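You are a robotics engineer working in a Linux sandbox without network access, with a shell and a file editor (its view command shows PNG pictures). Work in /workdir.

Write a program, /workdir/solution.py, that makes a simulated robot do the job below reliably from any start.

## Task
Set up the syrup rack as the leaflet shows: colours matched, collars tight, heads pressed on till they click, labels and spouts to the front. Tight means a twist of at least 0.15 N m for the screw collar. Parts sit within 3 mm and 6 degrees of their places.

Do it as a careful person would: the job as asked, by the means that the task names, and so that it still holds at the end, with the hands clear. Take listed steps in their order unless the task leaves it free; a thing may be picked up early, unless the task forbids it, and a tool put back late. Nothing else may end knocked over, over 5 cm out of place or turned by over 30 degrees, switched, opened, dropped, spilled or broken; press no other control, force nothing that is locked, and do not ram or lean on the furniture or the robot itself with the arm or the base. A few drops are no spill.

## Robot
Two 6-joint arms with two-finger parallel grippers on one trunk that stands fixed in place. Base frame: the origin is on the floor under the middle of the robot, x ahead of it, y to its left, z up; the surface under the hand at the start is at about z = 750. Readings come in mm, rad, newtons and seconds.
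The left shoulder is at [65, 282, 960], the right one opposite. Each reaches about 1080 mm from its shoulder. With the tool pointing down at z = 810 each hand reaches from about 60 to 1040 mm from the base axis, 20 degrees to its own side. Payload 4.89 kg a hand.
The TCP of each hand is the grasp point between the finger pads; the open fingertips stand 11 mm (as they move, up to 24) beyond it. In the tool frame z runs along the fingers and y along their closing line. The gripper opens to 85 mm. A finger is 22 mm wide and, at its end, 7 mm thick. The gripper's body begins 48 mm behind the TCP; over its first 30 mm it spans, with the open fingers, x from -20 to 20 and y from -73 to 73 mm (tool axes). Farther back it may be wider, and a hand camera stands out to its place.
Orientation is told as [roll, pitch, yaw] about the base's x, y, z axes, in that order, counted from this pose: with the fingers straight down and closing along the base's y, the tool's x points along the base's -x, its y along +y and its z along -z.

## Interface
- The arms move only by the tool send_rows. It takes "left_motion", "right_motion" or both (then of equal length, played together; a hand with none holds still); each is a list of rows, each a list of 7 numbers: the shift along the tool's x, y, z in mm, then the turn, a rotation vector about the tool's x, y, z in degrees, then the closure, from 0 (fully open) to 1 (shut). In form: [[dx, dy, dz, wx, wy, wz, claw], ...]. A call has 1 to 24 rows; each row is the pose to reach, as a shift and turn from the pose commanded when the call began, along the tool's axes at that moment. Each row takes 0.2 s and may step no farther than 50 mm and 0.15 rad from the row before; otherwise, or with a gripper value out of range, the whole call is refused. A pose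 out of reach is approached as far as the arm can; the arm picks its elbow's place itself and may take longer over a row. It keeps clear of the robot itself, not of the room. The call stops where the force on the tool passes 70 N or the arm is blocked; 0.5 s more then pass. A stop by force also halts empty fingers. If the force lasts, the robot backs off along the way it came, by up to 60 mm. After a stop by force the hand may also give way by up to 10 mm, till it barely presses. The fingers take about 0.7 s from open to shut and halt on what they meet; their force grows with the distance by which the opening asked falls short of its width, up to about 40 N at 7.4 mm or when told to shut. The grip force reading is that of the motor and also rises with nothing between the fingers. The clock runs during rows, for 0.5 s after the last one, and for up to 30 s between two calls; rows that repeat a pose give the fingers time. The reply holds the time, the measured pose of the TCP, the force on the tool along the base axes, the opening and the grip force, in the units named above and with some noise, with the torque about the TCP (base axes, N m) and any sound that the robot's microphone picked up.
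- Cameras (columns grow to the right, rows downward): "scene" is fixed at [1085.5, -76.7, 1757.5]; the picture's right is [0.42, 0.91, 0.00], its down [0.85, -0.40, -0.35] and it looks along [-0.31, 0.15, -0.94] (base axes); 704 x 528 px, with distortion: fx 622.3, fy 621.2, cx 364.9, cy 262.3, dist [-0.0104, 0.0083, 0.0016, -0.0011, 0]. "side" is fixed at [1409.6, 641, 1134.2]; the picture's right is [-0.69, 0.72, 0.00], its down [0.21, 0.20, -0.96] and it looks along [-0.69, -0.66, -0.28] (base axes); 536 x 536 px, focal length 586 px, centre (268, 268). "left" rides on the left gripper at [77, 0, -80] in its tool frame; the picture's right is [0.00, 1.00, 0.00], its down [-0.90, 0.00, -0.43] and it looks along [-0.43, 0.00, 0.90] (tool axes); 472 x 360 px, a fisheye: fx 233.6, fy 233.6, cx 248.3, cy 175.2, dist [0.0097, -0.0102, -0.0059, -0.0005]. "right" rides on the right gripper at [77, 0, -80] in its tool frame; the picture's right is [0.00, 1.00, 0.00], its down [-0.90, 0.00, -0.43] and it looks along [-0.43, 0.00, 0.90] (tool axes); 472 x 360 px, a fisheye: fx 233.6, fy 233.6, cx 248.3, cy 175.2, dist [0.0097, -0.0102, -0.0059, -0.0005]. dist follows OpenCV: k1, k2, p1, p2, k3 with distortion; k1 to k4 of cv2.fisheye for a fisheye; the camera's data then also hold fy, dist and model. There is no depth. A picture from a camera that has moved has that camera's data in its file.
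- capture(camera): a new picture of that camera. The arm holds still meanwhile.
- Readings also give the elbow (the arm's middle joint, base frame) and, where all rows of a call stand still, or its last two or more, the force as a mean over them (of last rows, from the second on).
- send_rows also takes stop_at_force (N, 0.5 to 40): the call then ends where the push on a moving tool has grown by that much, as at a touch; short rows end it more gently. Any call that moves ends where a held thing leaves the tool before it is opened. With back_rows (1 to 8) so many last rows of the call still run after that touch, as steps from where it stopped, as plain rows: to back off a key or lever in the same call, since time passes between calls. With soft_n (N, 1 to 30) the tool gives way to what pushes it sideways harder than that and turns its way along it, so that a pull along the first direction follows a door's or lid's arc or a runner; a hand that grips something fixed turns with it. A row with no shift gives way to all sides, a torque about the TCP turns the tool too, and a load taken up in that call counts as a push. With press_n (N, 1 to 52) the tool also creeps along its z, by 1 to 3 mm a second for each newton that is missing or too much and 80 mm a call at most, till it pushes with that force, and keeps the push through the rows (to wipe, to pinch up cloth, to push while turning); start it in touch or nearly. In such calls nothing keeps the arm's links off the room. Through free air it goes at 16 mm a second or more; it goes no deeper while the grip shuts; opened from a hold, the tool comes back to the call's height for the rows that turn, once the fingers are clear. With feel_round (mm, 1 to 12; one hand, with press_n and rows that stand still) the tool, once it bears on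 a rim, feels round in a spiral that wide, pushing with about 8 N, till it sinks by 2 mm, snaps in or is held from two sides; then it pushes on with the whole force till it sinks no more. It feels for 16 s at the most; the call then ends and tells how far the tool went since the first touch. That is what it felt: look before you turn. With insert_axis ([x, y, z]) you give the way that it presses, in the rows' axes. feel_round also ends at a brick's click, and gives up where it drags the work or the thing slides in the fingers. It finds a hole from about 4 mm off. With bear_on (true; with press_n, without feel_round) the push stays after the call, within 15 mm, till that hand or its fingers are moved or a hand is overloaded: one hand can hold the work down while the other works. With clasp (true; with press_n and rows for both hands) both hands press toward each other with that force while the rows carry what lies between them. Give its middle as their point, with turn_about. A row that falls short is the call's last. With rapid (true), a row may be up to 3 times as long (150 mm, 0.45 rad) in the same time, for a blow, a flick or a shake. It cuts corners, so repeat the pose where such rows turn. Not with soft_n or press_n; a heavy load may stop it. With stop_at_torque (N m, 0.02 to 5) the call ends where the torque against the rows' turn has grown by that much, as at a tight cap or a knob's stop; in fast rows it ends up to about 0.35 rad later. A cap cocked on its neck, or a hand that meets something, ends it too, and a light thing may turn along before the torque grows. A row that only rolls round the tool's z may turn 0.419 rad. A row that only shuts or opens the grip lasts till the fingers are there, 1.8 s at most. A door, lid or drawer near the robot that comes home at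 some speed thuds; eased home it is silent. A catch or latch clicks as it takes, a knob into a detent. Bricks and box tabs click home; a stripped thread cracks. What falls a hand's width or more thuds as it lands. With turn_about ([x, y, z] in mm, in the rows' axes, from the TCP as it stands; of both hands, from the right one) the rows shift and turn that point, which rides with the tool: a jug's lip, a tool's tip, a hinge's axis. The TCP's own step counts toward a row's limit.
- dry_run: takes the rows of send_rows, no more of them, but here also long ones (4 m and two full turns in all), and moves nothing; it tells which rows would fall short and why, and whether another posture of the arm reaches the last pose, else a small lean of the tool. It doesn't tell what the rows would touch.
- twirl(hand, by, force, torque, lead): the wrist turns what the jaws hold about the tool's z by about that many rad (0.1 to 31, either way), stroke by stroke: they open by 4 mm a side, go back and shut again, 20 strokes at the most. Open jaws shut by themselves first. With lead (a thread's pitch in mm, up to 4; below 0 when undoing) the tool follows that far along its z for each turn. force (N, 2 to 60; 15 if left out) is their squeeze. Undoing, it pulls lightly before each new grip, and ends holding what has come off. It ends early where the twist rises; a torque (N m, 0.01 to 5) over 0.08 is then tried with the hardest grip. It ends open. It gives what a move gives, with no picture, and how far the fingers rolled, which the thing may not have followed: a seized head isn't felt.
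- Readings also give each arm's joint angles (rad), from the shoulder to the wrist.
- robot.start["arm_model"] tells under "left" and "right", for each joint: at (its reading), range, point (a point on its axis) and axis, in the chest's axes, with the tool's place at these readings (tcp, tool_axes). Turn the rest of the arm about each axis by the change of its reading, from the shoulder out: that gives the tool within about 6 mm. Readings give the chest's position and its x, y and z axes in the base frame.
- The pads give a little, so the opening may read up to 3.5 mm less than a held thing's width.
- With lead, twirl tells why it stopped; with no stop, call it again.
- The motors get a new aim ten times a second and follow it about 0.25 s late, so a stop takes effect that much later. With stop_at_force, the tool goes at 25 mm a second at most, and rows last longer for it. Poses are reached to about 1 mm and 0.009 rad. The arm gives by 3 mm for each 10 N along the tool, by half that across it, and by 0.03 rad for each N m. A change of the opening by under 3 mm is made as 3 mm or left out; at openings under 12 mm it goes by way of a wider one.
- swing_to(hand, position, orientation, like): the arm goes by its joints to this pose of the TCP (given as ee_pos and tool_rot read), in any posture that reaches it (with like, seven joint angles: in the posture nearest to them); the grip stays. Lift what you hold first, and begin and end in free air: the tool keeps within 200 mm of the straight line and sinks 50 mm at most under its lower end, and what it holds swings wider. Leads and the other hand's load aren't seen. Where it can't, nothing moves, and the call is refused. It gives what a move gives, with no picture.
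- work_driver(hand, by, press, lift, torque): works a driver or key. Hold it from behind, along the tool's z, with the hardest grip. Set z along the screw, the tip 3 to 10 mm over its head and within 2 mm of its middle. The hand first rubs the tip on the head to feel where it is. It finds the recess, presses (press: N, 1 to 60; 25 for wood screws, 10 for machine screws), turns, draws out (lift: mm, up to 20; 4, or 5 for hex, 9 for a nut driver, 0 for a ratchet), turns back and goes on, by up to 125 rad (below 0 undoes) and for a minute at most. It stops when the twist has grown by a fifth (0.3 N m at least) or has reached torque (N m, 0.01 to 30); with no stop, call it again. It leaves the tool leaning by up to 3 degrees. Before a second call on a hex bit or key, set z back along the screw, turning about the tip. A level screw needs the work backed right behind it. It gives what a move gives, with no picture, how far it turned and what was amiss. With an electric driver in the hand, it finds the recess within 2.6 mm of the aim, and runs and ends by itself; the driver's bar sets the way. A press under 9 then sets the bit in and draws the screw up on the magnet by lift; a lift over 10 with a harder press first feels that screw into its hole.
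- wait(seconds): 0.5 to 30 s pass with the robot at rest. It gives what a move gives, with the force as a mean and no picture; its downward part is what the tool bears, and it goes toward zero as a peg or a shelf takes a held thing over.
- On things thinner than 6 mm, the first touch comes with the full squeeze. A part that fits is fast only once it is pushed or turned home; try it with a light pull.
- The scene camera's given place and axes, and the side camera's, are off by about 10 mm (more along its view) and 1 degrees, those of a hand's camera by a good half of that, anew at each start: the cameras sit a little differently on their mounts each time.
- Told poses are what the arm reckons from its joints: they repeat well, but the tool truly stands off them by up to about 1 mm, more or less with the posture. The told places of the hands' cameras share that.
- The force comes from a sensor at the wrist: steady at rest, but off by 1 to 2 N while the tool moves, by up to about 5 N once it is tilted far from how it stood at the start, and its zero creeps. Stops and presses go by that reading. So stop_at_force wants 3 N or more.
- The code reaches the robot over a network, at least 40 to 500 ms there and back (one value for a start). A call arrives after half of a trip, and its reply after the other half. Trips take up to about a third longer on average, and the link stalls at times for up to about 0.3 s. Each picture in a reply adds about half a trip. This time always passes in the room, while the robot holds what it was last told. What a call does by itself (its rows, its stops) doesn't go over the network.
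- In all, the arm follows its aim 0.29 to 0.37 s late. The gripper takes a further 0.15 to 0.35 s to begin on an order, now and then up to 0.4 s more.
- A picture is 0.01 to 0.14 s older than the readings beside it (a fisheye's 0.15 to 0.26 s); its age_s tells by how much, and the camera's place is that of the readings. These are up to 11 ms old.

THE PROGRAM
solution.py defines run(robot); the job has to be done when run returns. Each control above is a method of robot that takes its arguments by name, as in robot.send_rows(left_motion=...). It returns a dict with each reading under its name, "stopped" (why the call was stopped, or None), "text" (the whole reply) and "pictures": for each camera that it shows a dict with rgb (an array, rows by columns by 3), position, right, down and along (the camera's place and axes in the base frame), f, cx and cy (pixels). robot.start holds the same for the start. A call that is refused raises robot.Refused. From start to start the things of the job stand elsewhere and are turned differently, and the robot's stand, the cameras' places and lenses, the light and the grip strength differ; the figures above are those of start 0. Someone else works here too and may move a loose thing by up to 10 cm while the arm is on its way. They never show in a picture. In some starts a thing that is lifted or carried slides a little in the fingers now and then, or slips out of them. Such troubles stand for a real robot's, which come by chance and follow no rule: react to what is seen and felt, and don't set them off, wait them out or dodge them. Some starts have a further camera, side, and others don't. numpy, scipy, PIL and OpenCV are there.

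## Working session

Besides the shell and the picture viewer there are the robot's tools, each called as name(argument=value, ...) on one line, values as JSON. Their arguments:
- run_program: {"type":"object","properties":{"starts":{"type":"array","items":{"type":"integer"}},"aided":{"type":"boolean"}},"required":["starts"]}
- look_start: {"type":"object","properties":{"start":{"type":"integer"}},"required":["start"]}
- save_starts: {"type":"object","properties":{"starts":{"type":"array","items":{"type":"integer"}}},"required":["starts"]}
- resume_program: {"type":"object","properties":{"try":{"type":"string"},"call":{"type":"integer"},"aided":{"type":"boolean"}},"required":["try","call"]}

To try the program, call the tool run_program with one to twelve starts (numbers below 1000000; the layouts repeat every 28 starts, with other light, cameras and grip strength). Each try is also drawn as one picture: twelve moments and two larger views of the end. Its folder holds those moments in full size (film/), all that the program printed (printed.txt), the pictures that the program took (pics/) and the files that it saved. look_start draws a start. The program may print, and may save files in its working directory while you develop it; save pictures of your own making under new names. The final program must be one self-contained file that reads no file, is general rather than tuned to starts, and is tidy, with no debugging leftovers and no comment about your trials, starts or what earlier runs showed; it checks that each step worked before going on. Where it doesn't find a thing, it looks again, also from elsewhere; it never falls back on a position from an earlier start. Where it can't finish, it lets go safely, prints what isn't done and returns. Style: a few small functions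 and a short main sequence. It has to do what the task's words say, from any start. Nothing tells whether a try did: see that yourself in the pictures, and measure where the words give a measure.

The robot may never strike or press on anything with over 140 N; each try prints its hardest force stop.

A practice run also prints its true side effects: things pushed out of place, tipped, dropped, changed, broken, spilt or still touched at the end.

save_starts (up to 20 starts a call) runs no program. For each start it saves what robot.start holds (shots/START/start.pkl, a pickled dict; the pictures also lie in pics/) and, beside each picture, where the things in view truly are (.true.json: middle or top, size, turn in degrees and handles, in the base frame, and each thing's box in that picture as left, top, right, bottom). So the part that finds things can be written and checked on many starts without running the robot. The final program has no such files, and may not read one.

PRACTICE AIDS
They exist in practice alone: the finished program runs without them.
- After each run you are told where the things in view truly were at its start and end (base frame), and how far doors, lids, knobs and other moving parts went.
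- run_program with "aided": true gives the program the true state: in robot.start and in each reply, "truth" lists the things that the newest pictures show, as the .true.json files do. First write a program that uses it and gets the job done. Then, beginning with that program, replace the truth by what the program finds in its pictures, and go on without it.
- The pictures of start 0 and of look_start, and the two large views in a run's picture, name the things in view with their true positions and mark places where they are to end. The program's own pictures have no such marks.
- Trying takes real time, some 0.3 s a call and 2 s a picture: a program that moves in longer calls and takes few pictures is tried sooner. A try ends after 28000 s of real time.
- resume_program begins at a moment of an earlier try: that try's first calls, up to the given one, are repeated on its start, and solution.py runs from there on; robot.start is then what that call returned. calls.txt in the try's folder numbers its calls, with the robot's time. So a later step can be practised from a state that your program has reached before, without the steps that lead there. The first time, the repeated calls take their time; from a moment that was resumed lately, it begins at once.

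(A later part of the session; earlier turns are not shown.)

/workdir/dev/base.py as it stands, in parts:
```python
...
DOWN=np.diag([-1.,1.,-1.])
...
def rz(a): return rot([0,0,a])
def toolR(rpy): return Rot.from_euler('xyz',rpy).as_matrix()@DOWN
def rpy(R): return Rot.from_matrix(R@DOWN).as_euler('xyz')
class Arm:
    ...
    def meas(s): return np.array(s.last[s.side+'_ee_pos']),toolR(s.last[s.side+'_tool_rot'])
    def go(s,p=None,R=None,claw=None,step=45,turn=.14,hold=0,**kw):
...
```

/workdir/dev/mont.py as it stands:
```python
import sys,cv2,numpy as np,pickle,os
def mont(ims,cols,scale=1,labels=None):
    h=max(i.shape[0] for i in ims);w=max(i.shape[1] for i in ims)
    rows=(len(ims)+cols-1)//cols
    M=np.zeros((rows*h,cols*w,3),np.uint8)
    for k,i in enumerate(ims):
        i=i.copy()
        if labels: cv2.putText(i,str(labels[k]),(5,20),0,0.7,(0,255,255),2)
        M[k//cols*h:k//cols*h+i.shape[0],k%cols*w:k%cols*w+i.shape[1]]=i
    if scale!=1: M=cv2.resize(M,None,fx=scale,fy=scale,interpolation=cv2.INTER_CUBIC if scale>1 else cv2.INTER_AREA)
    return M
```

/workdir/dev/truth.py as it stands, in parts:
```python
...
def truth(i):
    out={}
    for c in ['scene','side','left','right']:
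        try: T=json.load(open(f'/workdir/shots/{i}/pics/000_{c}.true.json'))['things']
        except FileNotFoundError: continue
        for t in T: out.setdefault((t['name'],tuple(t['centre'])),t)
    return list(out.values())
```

```bash
cd /workdir; ls runs/004_start1 runs/004_start1/pics; cat runs/004_start1/calls.txt; cut -c1-900 runs/004_start1/printed.txt | grep -v "^left_\|^right_\|^chest" ; cat runs/004_start1/pics/*1_left.json | head -3; python3 - <<'E'
import sys,glob; sys.path.insert(0,'dev')
from mont import *
fs=[f for f in sorted(glob.glob('runs/004_start1/pics/*.png')) if '000_' not in f]
print(fs)
cv2.imwrite('view/a.png',mont([cv2.imread(f) for f in fs[:4]],2,2))
cv2.imwrite('view/b.png',mont([cv2.imread(f) for f in fs[4:8]],2,2))
E
```

```text
runs/004_start1:
calls.txt
film
film.png
pics
printed.txt
solution.py

runs/004_start1/pics:
000_left.json
000_left.png
000_right.json
000_right.png
000_scene.json
000_scene.png
000_side.json
000_side.png
002_left.json
002_left.png
004_left.json
004_left.png
006_left.json
006_left.png
011_left.json
011_left.png
015_right.json
015_right.png
017_right.json
017_right.png
021_right.json
021_right.png
023_right.json
023_right.png
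1 1.4 s send_rows
2 1.5 s capture
3 3.0 s send_rows
4 3.2 s capture
5 4.7 s send_rows
6 4.9 s capture
7 6.5 s send_rows
8 8.3 s send_rows
9 9.5 s send_rows
10 9.7 s capture
11 11.4 s send_rows
12 12.9 s send_rows
13 13.1 s capture
14 14.6 s send_rows
15 14.8 s capture
16 16.3 s send_rows
17 18.2 s send_rows
18 18.4 s capture
19 19.9 s send_rows
20 20.0 s capture
21 21.7 s send_rows
22 21.9 s dry_run
23 23.6 s wait
['Refused', 'start']
<class 'list'>
[{'name': 'syrup rack', 'centre': [711.0, -7.0, 768.0], 'size': [230.0, 86.0, 36.0], 'yaw': -96.0, 'tilt': 0, 'foot_top_z': [750.0, 786.0]}, {'name': 'vanilla flask', 'centre': [833.0, -225.0, 825.0], 'size': [50.0, 50.0, 138.0], 'yaw': 63.0, 'tilt': 0, 'foot_top_z': [756.0, 894.0]}, {'name': 'cream pump', 'centre': [645.0, 260.0, 840.0], 'size': [26.0, 26.0, 160.0], 'yaw': 90.0, 'tilt': 0, 'foot_top_z': [760.0, 920.0]}, {'name': 'caramel flask', 'centre': [610.0, -302.0, 825.0], 'size': [50.0, 50.0, 138.0], 'yaw': 121.0, 'tilt': 0, 'foot_top_z': [756.0, 894.0]}, {'name': 'orange pump', 'centre': [645.0, 332.0, 840.0], 'size': [26.0, 26.0, 160.0], 'yaw': 90.0, 'tilt': 0, 'foot_top_z': [760.0, 920.0]}, {'name': 'mint flask', 'centre': [721.0, -214.0, 825.0], 'size': [50.0, 50.0, 138.0], 'yaw': -95.0, 'tilt': 0, 'foot_top_z': [756.0, 894.0]}, {'name': 'green pump', 'centre': [645.0, 188.0,
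dict_keys(['stopped', 'text', 'time_s', 'left_ee_pos', 'left_tool_rot', 'left_wrist_force', 'left_wrist_torque', 'left_gripper_width', 'left_grasp_force', 'left_joint angles', 'left_elbow', 'right_ee_pos', 'right_tool_rot', 'right_wrist_force', 'right_wrist_torque', 'right_gripper_width', 'right_grasp_force', 'right_joint angles', 'right_elbow', "left joints allow a turn about the tool's z of", 'chest position', 'chest axes', 'truth', 'pictures']) dict_keys([])
time_s: 1.4
left joints allow a turn about the tool's z of: [2.967, -2.967]
dict_keys(['stopped', 'text', 'taken', 'truth', 'pictures']) dict_keys(['left'])
taken
{'stopped': None, 'text': 'right hand would fall short: row 2, 3, 4, 5 (row 2: joint 6 at its end (1 is at the shoulder); short by 1.0 mm and 0.419 rad; no clear posture reaches the last pose from here)', 'right hand would fall short': 'row 2, 3, 4, 5 (row 2: joint 6 at its end (1 is at the shoulder); short by 1.0 mm and 0.419 rad; no clear posture reaches the last pose from here)', 'truth': [{'name': 'syrup rack', 'centre': [711.0, -7.0, 768.0], 'size': [230.0, 86.0, 36.0], 'yaw': -96.0, 'tilt': 0, 'foot_top_z': [750.0, 786.0]}, {'name': 'vanilla flask', 'centre': [833.0, -225.0, 825.0], 'size': [50.0, 50.0, 138.0], 'yaw': 63.0, 'tilt': 0, 'foot_top_z': [756.0, 894.0]}, {'name': 'cream pump', 'centre': [645.0, 260.0, 840.0], 'size': [26.0, 26.0, 160.0], 'yaw': 90.0, 'tilt': 0, 'foot_top_z': [760.0, 920.0]}, {'name': 'caramel flask', 'centre': [610.0, -302.0, 825.0], 'size': [50.0, 50.0,
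time_s: 23.6
{"position": [567.1, 259.6, 1029.5], "right": [0.0023, 1.0, 0.001], "down": [0.9033, -0.0025, 0.429], "along": [0.429, -0.0001, -0.9033], "f": 233.6, "cx": 248.3, "cy": 175.2, "fy": 233.6, "dist": [0.0097, -0.0102, -0.0059, -0.0005], "model": "fisheye", "age_s": 0.169}['runs/004_start1/pics/002_left.png', 'runs/004_start1/pics/004_left.png', 'runs/004_start1/pics/006_left.png', 'runs/004_start1/pics/011_left.png', 'runs/004_start1/pics/015_right.png', 'runs/004_start1/pics/017_right.png', 'runs/004_start1/pics/021_right.png', 'runs/004_start1/pics/023_right.png']
```

View /workdir/view/a.png

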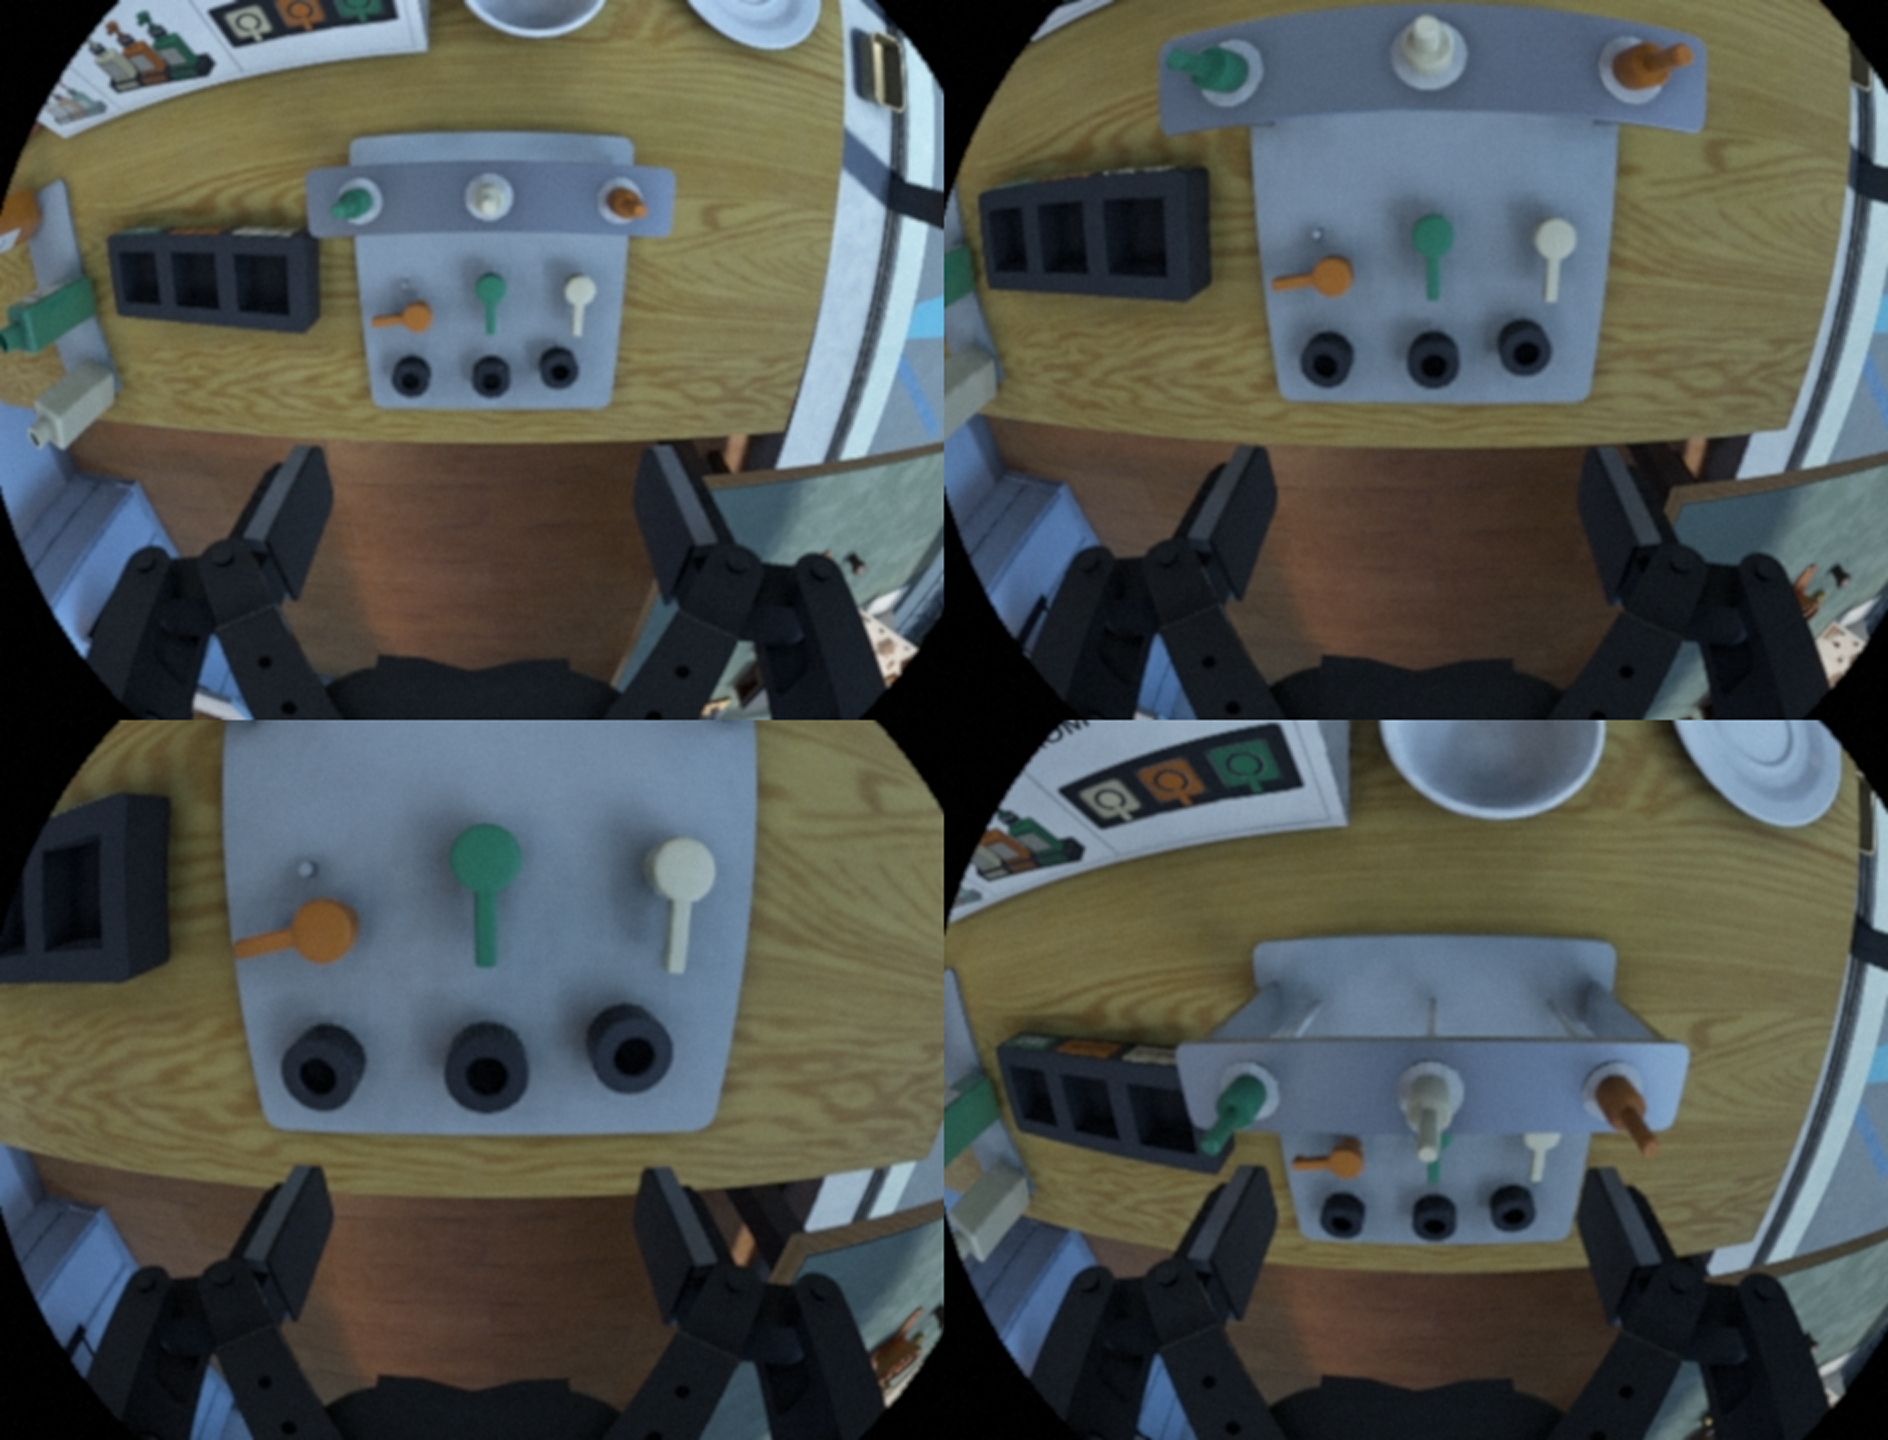

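View /workdir/view/b.png

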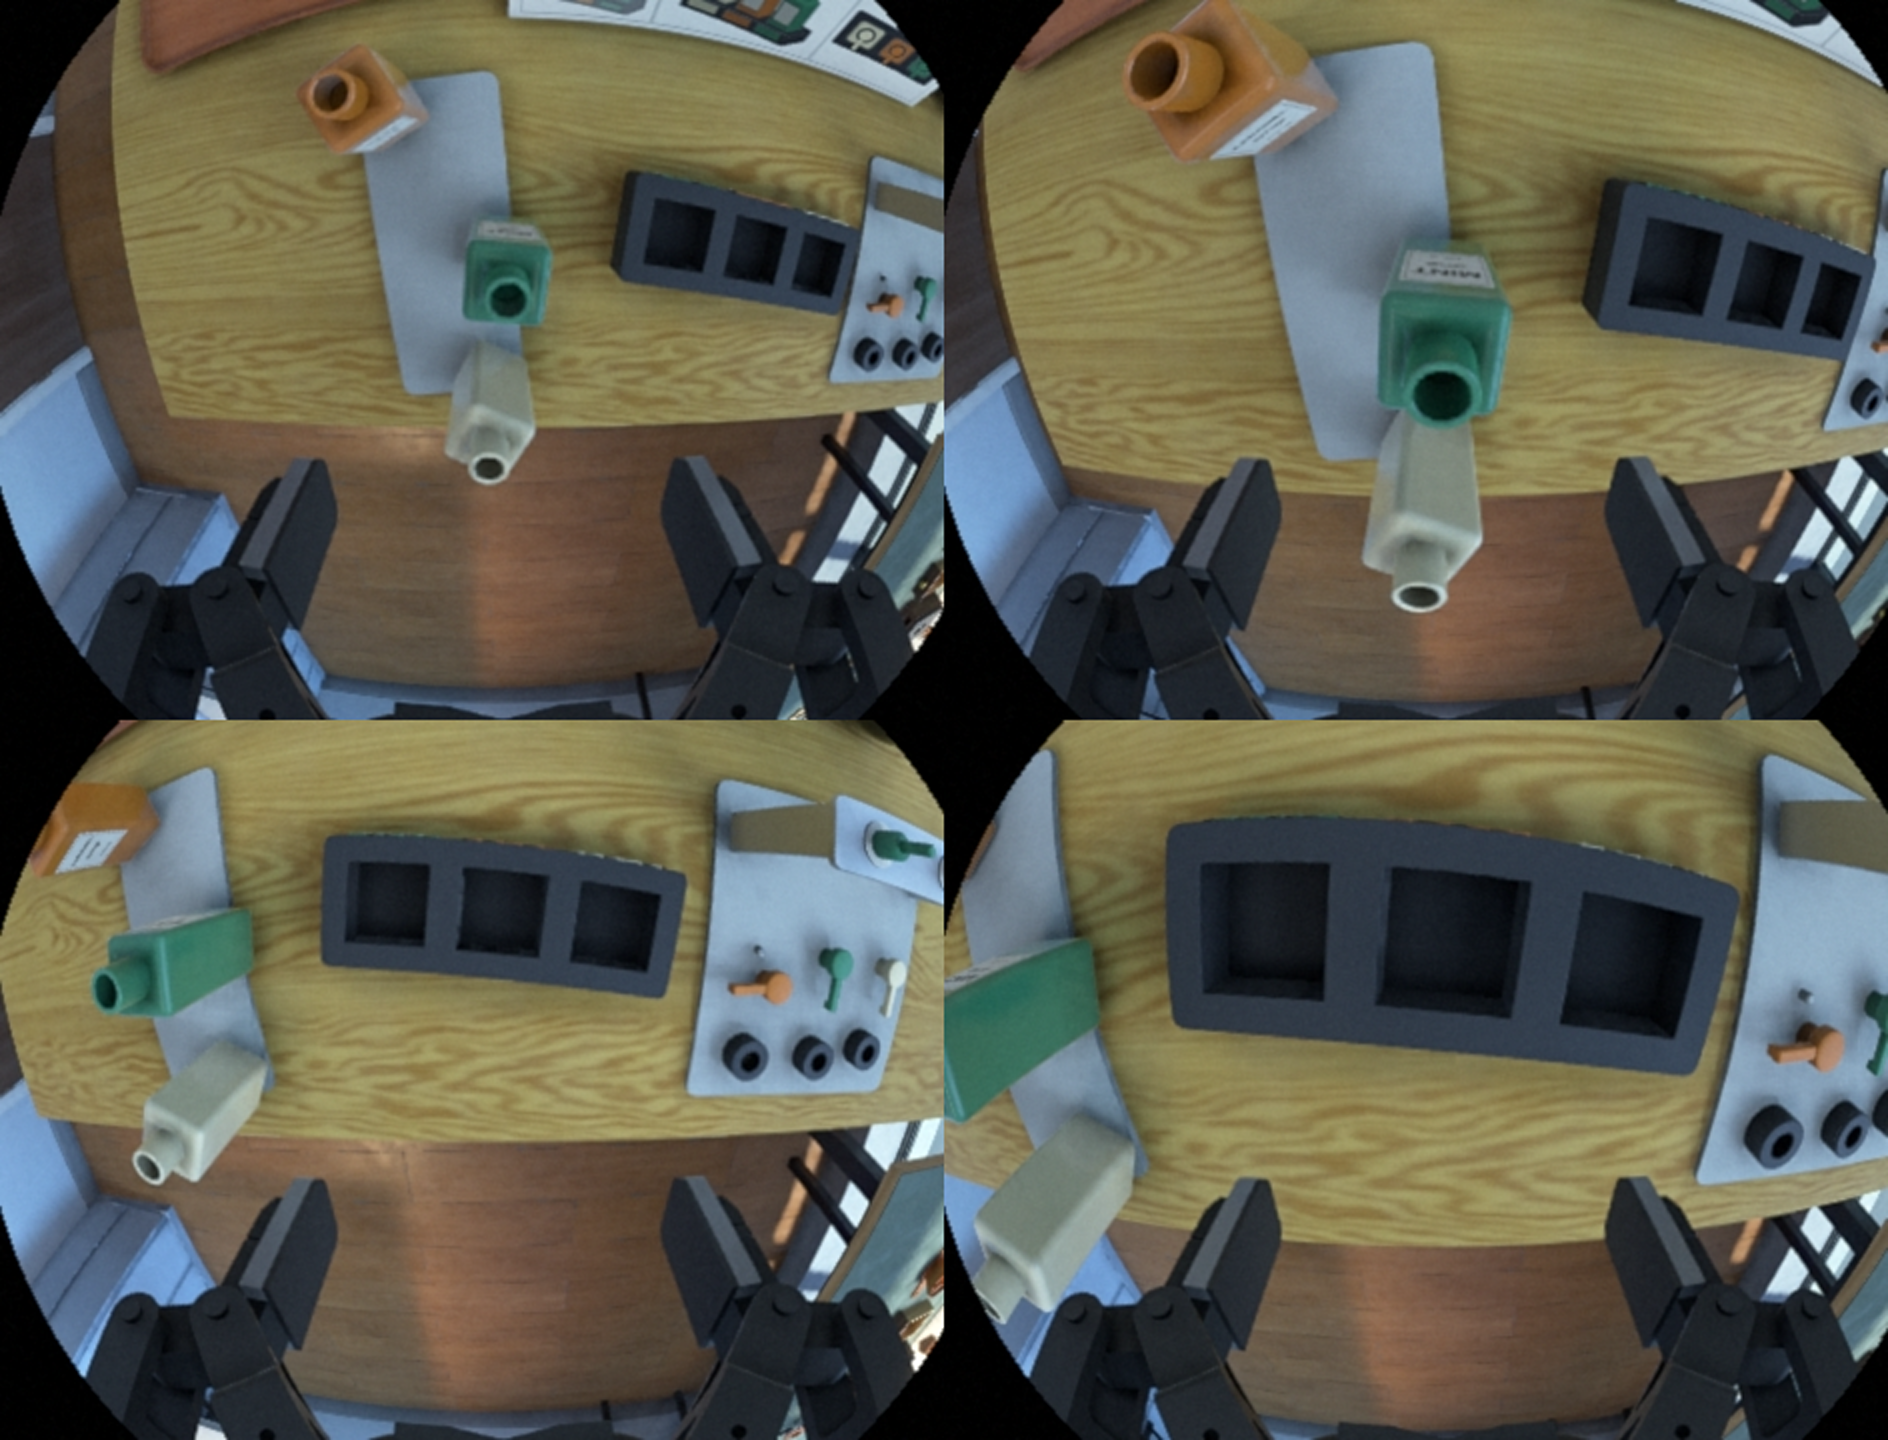

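```bash
cd /workdir; cat > dev/kin.py <<'E'
import numpy as np
def unit(v): return v/np.linalg.norm(v,axis=-1,keepdims=True)
BASE=np.array([60.,-420,960]); UP,FORE,OFF,WRIST,TOOL=425.,392.,127.,100.,242.
def ik(side,p,R):
    m=np.array([1,-1 if side=='left' else 1,1.])
    p=p*m; a=R[...,:,2]*m; x=R[...,:,0]*m
    W=p-TOOL*a-BASE
    h=np.arctan2(W[...,1],W[...,0])-np.arcsin(OFF/np.hypot(W[...,0],W[...,1]))
    z=np.zeros_like(h); u=np.stack([np.cos(h),np.sin(h),z],-1); n=np.stack([-np.sin(h),np.cos(h),z],-1)
    l=unit(np.cross(a,n)); V=W-WRIST*l-OFF*n
    r=(V*u).sum(-1); d=np.hypot(r,V[...,2])
    e=np.arccos((d*d-UP**2-FORE**2)/(2*UP*FORE))
    s=np.arctan2(r,V[...,2])-np.arctan2(FORE*np.sin(e),UP+FORE*np.cos(e))
    w1=s+e-np.arctan2(-l[...,2],(l*u).sum(-1))
    w2=np.arccos((a*n).sum(-1))
    w3=np.arctan2((np.cross(-l,x)*a).sum(-1),(-l*x).sum(-1))
    return np.stack([h,s,e,w1,w2,w3],-1)
E
python3 - <<'E'
import sys,pickle; sys.path.insert(0,'dev')
from kin import *; from base import *; from truth import *
np.set_printoptions(precision=3,suppress=True)
for i in [0,1,7,10]:
    s=pickle.load(open(f'shots/{i}/start.pkl','rb'))
    for side in ['left','right']:
        print(side,ik(side,np.array(s[side+'_ee_pos']),toolR(s[side+'_tool_rot'])),s[side+'_joint angles'])
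for i in range(28):
    r=[t for t in truth(i) if t['name']=='syrup rack'][0]; y=np.radians(r['yaw'])
    P=np.array([np.array(r['centre'][:2])+k*70*np.array([np.cos(y),np.sin(y)]) for k in (-1,0,1)])
    print(i,np.linalg.norm(P-[60,420],axis=1).round(),np.linalg.norm(P-[60,-420],axis=1).round())
E
```

```text
left [-0.027  0.257  1.46   1.717  1.571 -0.029] [-0.04, 0.253, 0.0, 1.464, 1.719, 1.571, -0.04]
right [0.112 0.12  1.657 1.777 1.571 0.112] [0.099, 0.117, 0.0, 1.662, 1.778, 1.571, 0.099]
left [0.039 0.153 1.564 1.716 1.571 0.039] [0.026, 0.148, 0.0, 1.569, 1.717, 1.571, 0.026]
right [0.191 0.129 1.488 1.617 1.571 0.191] [0.178, 0.126, 0.0, 1.492, 1.616, 1.571, 0.18]
left [-0.326  0.012  1.82   1.832  1.571 -0.326] [-0.34, 0.007, 0.0, 1.824, 1.831, 1.571, -0.34]
right [0.297 0.245 1.425 1.67  1.571 0.297] [0.284, 0.243, 0.0, 1.429, 1.67, 1.571, 0.286]
left [-0.109 -0.081  1.822  1.741  1.571 -0.109] [-0.126, -0.086, 0.0, 1.826, 1.738, 1.571, -0.126]
right [0.365 0.2   1.41  1.612 1.572 0.365] [0.353, 0.195, 0.0, 1.414, 1.613, 1.571, 0.353]
0 [961. 892. 824.] [926. 876. 829.]
1 [749. 779. 813.] [816. 771. 730.]
2 [773. 730. 690.] [926. 857. 788.]
3 [839. 879. 922.] [709. 778. 848.]
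4 [754. 824. 893.] [676. 705. 739.]
5 [832. 821. 817.] [799. 733. 667.]
6 [847. 844. 847.] [776. 712. 650.]
7 [841. 809. 781.] [845. 882. 923.]
8 [772. 712. 655.] [917. 857. 798.]
9 [739. 742. 753.] [850. 789. 728.]
10 [822. 855. 893.] [ 872.  942. 1012.]
11 [829. 792. 759.] [750. 786. 827.]
12 [812. 747. 683.] [867. 814. 764.]
13 [868. 800. 732.] [856. 809. 764.]
14 [698. 763. 828.] [752. 801. 853.]
15 [717. 778. 841.] [700. 753. 809.]
16 [833. 810. 792.] [848. 779. 710.]
17 [902. 852. 806.] [881. 813. 745.]
18 [803. 741. 682.] [874. 816. 759.]
19 [717. 784. 852.] [772. 782. 798.]
20 [889. 821. 753.] [769. 753. 743.]
21 [875. 847. 824.] [694. 739. 788.]
22 [843. 795. 751.] [865. 884. 908.]
23 [891. 844. 801.] [901. 832. 763.]
24 [850. 801. 755.] [849. 782. 716.]
25 [779. 822. 869.] [786. 755. 729.]
26 [884. 856. 832.] [804. 845. 888.]
27 [697. 760. 825.] [766. 760. 762.]
```

```bash
cd /workdir; sed -i 's/425.,392.,127.,100.,242./425.,392.,134.,100.,242./' dev/kin.py
cat >> dev/base.py <<'E'
def brief(tag,A,r=None):
    r=r or A.last; s=A.side
    extra={k:v for k,v in r.items() if not k.startswith(('left_','right_','chest','truth','pictures','text','time_s','left joints','right joints')) and v is not None}
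    print(f"{tag}: t={r['time_s']} p={r[s+'_ee_pos']} rot={r[s+'_tool_rot']} F={r[s+'_wrist_force']} T={r[s+'_wrist_torque']} w={r[s+'_gripper_width']} g={r[s+'_grasp_force']}",extra)
def find(r,name): return [t for t in r['truth'] if t['name']==name]
def show(r,*keys):
    print('   ',[(t['name'],t['centre'],t['yaw'],t['tilt']) for t in r['truth'] if any(k in t['name'] for k in keys)])
def wrap(a): return (a+np.pi)%(2*np.pi)-np.pi
def yawR(a): return rz(a)@DOWN
def sync(A): A.p,A.R=A.meas()
def turn_to(A,p,yaw):
    y0=rpy(A.R)[2]; n=int(abs(yaw-y0)/2.5)+1; p0=A.p.copy()
    for k in range(1,n+1): A.go(p0+(np.array(p)-p0)*k/n,yawR(y0+(yaw-y0)*k/n))
E
cat dev/base.py > solution.py; cat >> solution.py <<'E'
def run(robot):
    S=robot.start
    L=Arm(robot,'left'); R=Arm(robot,'right')
    rack=find(S,'syrup rack')[0]; ry=np.radians(rack['yaw']); rc=np.array(rack['centre'][:2])
    pocket={n:rc+k*70*np.array([np.cos(ry),np.sin(ry)]) for n,k in (('vanilla',-1),('caramel',0),('mint',1))}
    L.go([600,400,1100])
    for n in ['mint','caramel','vanilla']:
        f=find(S,n+' flask')[0]; fy=np.radians(f['yaw']); c=np.array(f['centre'][:2])
        g=min([wrap(fy),wrap(fy+np.pi)],key=lambda g:max(abs(g),abs(wrap(g+ry-fy))))
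        turn_to(R,[*c,1060],g); R.go([*c,930]); robot.capture(camera='right')
        R.go([*c,865]); R.go(claw=1); brief('grip',R)
        R.go([*c,1040]); r=robot.wait(seconds=.5); brief('lift',R,r)
        turn_to(R,[*pocket[n],1040],wrap(g+ry-fy)); R.go([*pocket[n],905]); r=robot.capture(camera='right'); show(r,n,'rack')
        r=R.go([*pocket[n],850],stop_at_force=6,step=10); brief('down',R); show(r,n,'rack')
        R.go(claw=.2); R.go([*pocket[n],1040]); r=R.go(claw=0); show(r,n,'rack')
    robot.capture(camera='right')
    turn_to(R,[600,-350,1100],0)
    col={'mint':'green','caramel':'orange','vanilla':'cream'}
    for n in ['caramel']:
        c=np.array(find(S,col[n]+' pump')[0]['centre'][:2])
        L.go([*c,1000],claw=.5); L.go([*c,907]); L.go(claw=1); brief('pump grip',L); robot.capture(camera='left')
        L.go([*c,1060],step=20); brief('lift',L); robot.capture(camera='left'); robot.capture(camera='side')
        L.go([*pocket[n],1060]); r=robot.capture(camera='left'); show(r,col[n],n)
        r=L.go([*pocket[n],900],stop_at_force=4,step=10); brief('down',L); show(r,col[n],n); robot.capture(camera='left')
        L.go(claw=.5); r=L.go([*pocket[n],1000]); show(r,col[n],n); robot.capture(camera='left')
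        c=np.array(find(S,'screw collar')[0]['centre'][:2])
        L.go([*c,1000],claw=.3); L.go([*c,783]); L.go(claw=1); brief('collar grip',L); robot.capture(camera='left')
        L.go([*c,1000]); L.go([*pocket[n],1000]);  L.go([*pocket[n],970]); robot.capture(camera='left')
        r=L.go([*pocket[n],880],stop_at_force=4,step=10); brief('down',L); show(r,'collar',n); robot.capture(camera='left')
        for k in range(4):
            r=robot.twirl(hand='left',by=3.0,force=20,torque=.25,lead=3); brief('twirl',L,r); show(r,'collar',n,'rack')
E
```

```text
(no output)
```

run_program(starts=[1], aided=true)

```text
start 1: the program ran to its end; ended at 194 s after 74 calls; force stops 0; side effects: none; picture: runs/005_start1/film.png
truly, at the start (base frame, mm): syrup rack middle [711.0, -7.0, 768.0], turned -96.0 degrees; vanilla flask middle [833.0, -225.0, 825.0], turned 63.0 degrees; cream pump middle [645.0, 260.0, 840.0], turned 90.0 degrees; caramel flask middle [610.0, -302.0, 825.0], turned 121.0 degrees; orange pump middle [645.0, 332.0, 840.0], turned 90.0 degrees; mint flask middle [721.0, -214.0, 825.0], turned -95.0 degrees; green pump middle [645.0, 188.0, 840.0], turned 90.0 degrees; screw collar middle [815.0, 188.0, 766.0], turned 90.0 degrees; cream pump head middle [744.0, 332.0, 768.0], turned 90.0 degrees; screw collar middle [815.0, 260.0, 766.0], turned 90.0 degrees; orange pump head middle [756.0, 185.0, 768.0], turned 7.0 degrees; screw collar middle [806.0, 320.0, 766.0], turned -72.0 degrees; green pump head middle [744.0, 260.0, 768.0], turned 90.0 degrees; coffee cup middle [473.0, 287.0, 784.0], turned -175.0 degrees; wide draining board middle [730.0, 260.0, 814.0], turned 90.0 degrees; leaflet middle [440.0,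 0.0, 883.0], turned 90.0 degrees
truly, at the end (base frame, mm): syrup rack middle [711.0, -7.0, 768.0], turned -96.0 degrees; vanilla flask middle [719.0, 64.0, 827.0], turned -96.0 degrees; cream pump middle [645.0, 260.0, 840.0], turned 90.0 degrees; caramel flask middle [711.0, -7.0, 827.0], turned -98.0 degrees; orange pump middle [710.0, -6.0, 858.0], turned 16.0 degrees; mint flask middle [703.0, -77.0, 827.0], turned -96.0 degrees; green pump middle [645.0, 188.0, 840.0], turned 90.0 degrees; screw collar middle [711.0, -7.0, 892.0], turned 126.0 degrees; cream pump head middle [744.0, 332.0, 768.0], turned 90.0 degrees; screw collar middle [815.0, 260.0, 766.0], turned 90.0 degrees; orange pump head middle [756.0, 185.0, 768.0], turned 7.0 degrees; screw collar middle [806.0, 320.0, 766.0], turned -72.0 degrees; green pump head middle [744.0, 260.0, 768.0], turned 90.0 degrees; leaflet middle [440.0, 0.0, 883.0], turned 90.0 degrees; narrow draining board middle [721.0, -261.0, 753.0], turned 95.0 degrees; wide draining board middle [730.0, 260.0, 814.0], turned 90.0 degrees
, ('orange pump head', [756.0, 185.0, 768.0], 7.0, 0)]
collar grip: t=106.4 p=[815.1, 186.8, 782.5] rot=[0.002, 0.0, 0.0] F=[0.4, -0.7, -0.3] T=[0.08, 0.03, 0.01] w=34.7 g=45.7 {}
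down: t=114.7 p=[711.0, -7.5, 922.5] rot=[0.002, 0.0, 0.0] F=[-0.1, -0.5, 1.1] T=[0.04, -0.02, 0.0] w=34.7 g=45.9 {'stopped': "stopped in row 7 (left hand): the force on the tool changed by as much as was asked; the commanded pose now lies on the row's line, as far along as the tool got", 'stopped in row 7 (left hand)': "the force on the tool changed by as much as was asked; the commanded pose now lies on the row's line, as far along as the tool got"}
    [('caramel flask', [712.0, -6.0, 827.0], -97.0, 0), ('screw collar', [711.0, -7.0, 906.0], 90.0, 0), ('screw collar', [815.0, 260.0, 766.0], 90.0, 0), ('screw collar', [806.0, 320.0, 766.0], -72.0, 0)]
twirl: t=133.0 p=[711.1, -6.5, 922.5] rot=[0.002, -0.003, -0.908] F=[0.0, -0.1, 0.2] T=[0.03, 0.01, 0.0] w=51.5 g=0.1 {'fingers rolled': 3.002, 'strokes': 3}
    [('syrup rack', [711.0, -7.0, 768.0], -96.0, 0), ('caramel flask', [712.0, -6.0, 827.0], -97.0, 0), ('screw collar', [712.0, -6.0, 896.0], -81.0, 0), ('screw collar', [815.0, 260.0, 766.0], 90.0, 0), ('screw collar', [806.0, 320.0, 766.0], -72.0, 0)]
twirl: t=150.7 p=[711.2, -5.8, 921.5] rot=[0.001, -0.009, -1.817] F=[0.0, -0.4, -0.2] T=[0.05, -0.01, 0.0] w=51.5 g=0.0 {'fingers rolled': 3.002, 'strokes': 3}
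    [('syrup rack', [711.0, -7.0, 768.0], -96.0, 0), ('caramel flask', [711.0, -7.0, 827.0], -99.0, 0), ('screw collar', [711.0, -7.0, 895.0], 108.0, 0), ('screw collar', [815.0, 260.0, 766.0], 90.0, 0), ('screw collar', [806.0, 320.0, 766.0], -72.0, 0)]
twirl: t=168.4 p=[710.8, -6.4, 920.5] rot=[0.0, -0.003, -2.725] F=[0.2, -0.4, 0.2] T=[0.06, 0.02, -0.01] w=51.5 g=0.0 {'fingers rolled': 3.002, 'strokes': 2}
    [('syrup rack', [711.0, -7.0, 768.0], -96.0, 0), ('caramel flask', [711.0, -7.0, 827.0], -97.0, 0), ('screw collar', [711.0, -7.0, 894.0], -62.0, 0), ('screw collar', [815.0, 260.0, 766.0], 90.0, 0), ('screw collar', [806.0, 320.0, 766.0], -72.0, 0)]
twirl: t=194.3 p=[710.3, -6.6, 920.3] rot=[-0.005, -0.005, -2.584] F=[0.2, -0.2, -0.4] T=[0.02, 0.03, -0.01] w=51.2 g=0.0 {'fingers rolled': 3.002, 'strokes': 3}
    [('syrup rack', [711.0, -7.0, 768.0], -96.0, 0), ('caramel flask', [711.0, -7.0, 827.0], -98.0, 0), ('screw collar', [711.0, -7.0, 892.0], 126.0, 0), ('screw collar', [815.0, 260.0, 766.0], 90.0, 0), ('screw collar', [806.0, 320.0, 766.0], -72.0, 0)]
```

```bash
cd /workdir; head -22 runs/005_start1/printed.txt | cut -c1-260; python3 - <<'E'
import sys,glob; sys.path.insert(0,'dev')
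from mont import *
fs=[f for f in sorted(glob.glob('runs/005_start1/pics/*.png')) if '000_' not in f and 'side' not in f]
print(fs)
sel=[fs[i] for i in (1,3,6,7,8,9,10,11,12,13,14,5)]
cv2.imwrite('view/a.png',mont([cv2.imread(f) for f in sel],4,1,[f[-13:-4] for f in sel]))
E
```

```text
grip: t=9.7 p=[721.0, -214.5, 864.8] rot=[0.0, -0.003, 1.482] F=[-0.3, 0.1, 0.1] T=[-0.03, -0.03, 0.0] w=49.9 g=45.7 {}
lift: t=12.4 p=[721.0, -214.2, 1039.7] rot=[0.002, -0.003, 1.482] F=[-0.2, 0.0, -2.5] T=[0.0, -0.04, -0.01] w=49.9 g=45.4 {}
    [('syrup rack', [711.0, -7.0, 768.0], -96.0, 0), ('mint flask', [704.0, -77.0, 865.0], -96.0, 0)]
down: t=18.6 p=[703.5, -76.8, 867.1] rot=[0.002, 0.002, 1.47] F=[0.1, -0.1, -1.5] T=[-0.02, 0.03, 0.0] w=49.9 g=45.2 {'stopped': "stopped in row 6 (right hand): the force on the tool changed by as much as was asked; the commanded pose now lies on the row's lin
    [('syrup rack', [711.0, -7.0, 768.0], -96.0, 0), ('mint flask', [703.0, -77.0, 827.0], -96.0, 0)]
    [('syrup rack', [711.0, -7.0, 768.0], -96.0, 0), ('mint flask', [703.0, -77.0, 827.0], -96.0, 0)]
grip: t=32.4 p=[609.6, -301.3, 864.2] rot=[0.0, 0.002, -1.031] F=[-0.5, 0.4, 0.9] T=[-0.05, 0.0, 0.0] w=49.9 g=45.1 {}
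lift: t=35.2 p=[609.1, -301.7, 1039.4] rot=[0.0, 0.002, -1.031] F=[0.1, 0.1, -2.3] T=[-0.01, 0.02, -0.01] w=49.9 g=45.0 {}
    [('syrup rack', [711.0, -7.0, 768.0], -96.0, 0), ('caramel flask', [712.0, -6.0, 865.0], -97.0, 0)]
down: t=44.2 p=[711.9, -6.6, 865.8] rot=[0.0, 0.0, 1.458] F=[-0.6, 0.7, 0.8] T=[-0.08, -0.04, 0.03] w=49.9 g=45.4 {'stopped': "stopped in row 6 (right hand): the force on the tool changed by as much as was asked; the commanded pose now lies on the row's line, 
    [('syrup rack', [711.0, -7.0, 768.0], -96.0, 0), ('caramel flask', [712.0, -6.0, 827.0], -97.0, 0)]
    [('syrup rack', [711.0, -7.0, 768.0], -96.0, 0), ('caramel flask', [712.0, -6.0, 827.0], -97.0, 0)]
grip: t=55.9 p=[833.3, -224.8, 865.4] rot=[-0.003, -0.002, 1.101] F=[-0.2, 0.3, 1.3] T=[-0.06, 0.02, 0.01] w=49.9 g=45.5 {}
lift: t=58.7 p=[833.7, -224.9, 1039.9] rot=[-0.004, -0.002, 1.101] F=[0.2, 0.7, -1.8] T=[-0.09, 0.03, -0.01] w=49.9 g=45.0 {}
    [('syrup rack', [711.0, -7.0, 768.0], -96.0, 0), ('vanilla flask', [718.0, 63.0, 865.0], -96.0, 1)]
down: t=68.7 p=[717.7, 63.2, 867.3] rot=[0.002, 0.002, -1.672] F=[0.6, 0.6, 0.4] T=[0.02, 0.05, -0.01] w=49.9 g=44.7 {'stopped': "stopped in row 6 (right hand): the force on the tool changed by as much as was asked; the commanded pose now lies on the row's lin
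    [('syrup rack', [711.0, -7.0, 768.0], -96.0, 0), ('vanilla flask', [718.0, 64.0, 827.0], -96.0, 1)]
    [('syrup rack', [711.0, -7.0, 768.0], -96.0, 0), ('vanilla flask', [719.0, 64.0, 827.0], -96.0, 0)]
pump grip: t=82.0 p=[645.0, 331.6, 907.3] rot=[0.002, 0.0, 0.0] F=[0.2, -0.2, 0.5] T=[0.0, 0.03, 0.01] w=16.0 g=45.8 {}
lift: t=84.7 p=[644.8, 331.8, 1060.4] rot=[0.002, 0.0, 0.0] F=[0.2, -0.6, -0.3] T=[0.09, 0.03, 0.0] w=16.0 g=45.5 {}
    [('caramel flask', [712.0, -6.0, 827.0], -97.0, 0), ('orange pump', [711.0, -6.0, 993.0], 90.0, 0), ('orange pump head', [756.0, 185.0, 768.0], 7.0, 0)]
down: t=95.2 p=[711.0, -6.2, 925.3] rot=[0.002, 0.0, 0.0] F=[0.0, 0.0, 1.3] T=[-0.02, -0.02, 0.01] w=16.0 g=45.5 {'stopped': "stopped in row 15 (left hand): the force on the tool changed by as much as was asked; the commanded pose now lies on the row's line, a
['runs/005_start1/pics/005_right.png', 'runs/005_start1/pics/013_right.png', 'runs/005_start1/pics/022_right.png', 'runs/005_start1/pics/031_right.png', 'runs/005_start1/pics/040_right.png', 'runs/005_start1/pics/050_right.png', 'runs/005_start1/pics/056_right.png', 'runs/005_start1/pics/063_left.png', 'runs/005_start1/pics/065_left.png', 'runs/005_start1/pics/069_left.png', 'runs/005_start1/pics/072_left.png', 'runs/005_start1/pics/075_left.png', 'runs/005_start1/pics/080_left.png', 'runs/005_start1/pics/085_left.png', 'runs/005_start1/pics/088_left.png']
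```

View /workdir/view/a.png

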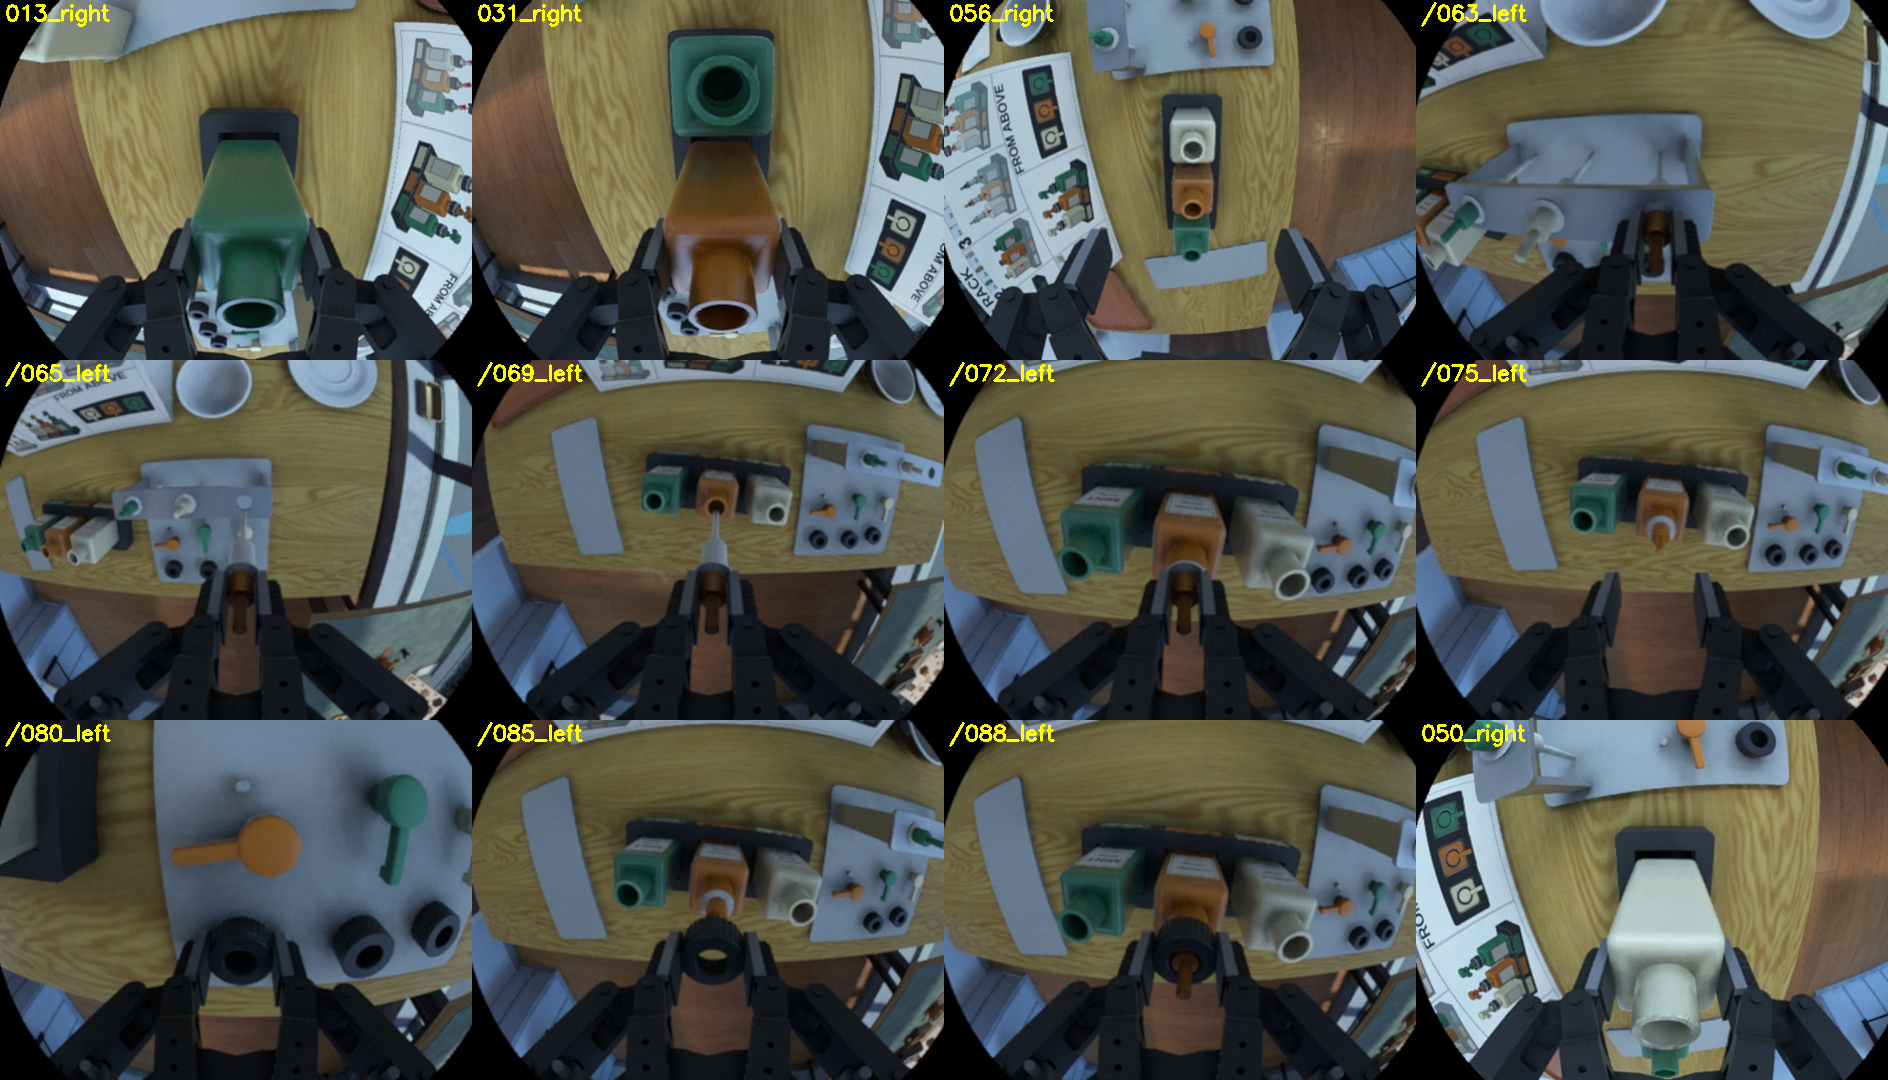

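```bash
cd /workdir; tail -2 runs/005_start1/calls.txt; cat dev/base.py > solution.py; cat >> solution.py <<'E'
def run(robot):
    S=robot.start
    L=Arm(robot,'left'); R=Arm(robot,'right'); L.claw=.4
    P=np.array([711,-6.5])
    L.go([*P,914])
    for k in range(4):
        r=robot.twirl(hand='left',by=6.0,force=20,torque=.25,lead=3); brief('twirl',L,r); show(r,'collar','caramel','rack')
        if r['stopped'] or r.get('fingers rolled',0)<5.9: print(r['text']); break
    L.last=r; sync(L)
    L.go([*P,1000]); turn_to(L,[*P,1000],0); robot.capture(camera='left')
    h=find(S,'orange pump head')[0]; hy=np.radians(h['yaw']); c=np.array(h['centre'][:2])-14*np.array([np.sin(hy),-np.cos(hy)])
    g=hy-np.pi/2
    turn_to(L,[*c,1000],g); L.go([*c,850],claw=.5); robot.capture(camera='left'); L.go([*c,790]); L.go(claw=1); brief('head grip',L); robot.capture(camera='left')
    L.go([*c,1020]); turn_to(L,[*P,1020],np.radians(-96-90+360)-.25); L.go([*P,990]); r=robot.capture(camera='left'); show(r,'orange','caramel')
    r=L.go([*P,940],stop_at_force=4,step=10); brief('down',L); show(r,'orange','caramel'); robot.capture(camera='left')
    turn_to(L,L.p,np.radians(-96-90+360)-.05); brief('turn',L); show(L.last,'orange','caramel')
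    for k in range(8):
        r=L.go(L.p-[0,0,2],hold=2); brief('push',L); show(r,'orange','caramel')
        if r['left_wrist_force'][2]>45: break
    L.go(L.p+[0,0,8]); brief('pull',L); show(L.last,'orange','caramel')
    L.go(claw=.4); L.go([*P,1020]); show(L.last,'orange','caramel'); robot.capture(camera='left'); robot.capture(camera='side')
E
```

```text
73 168.4 s twirl
74 194.3 s twirl
```

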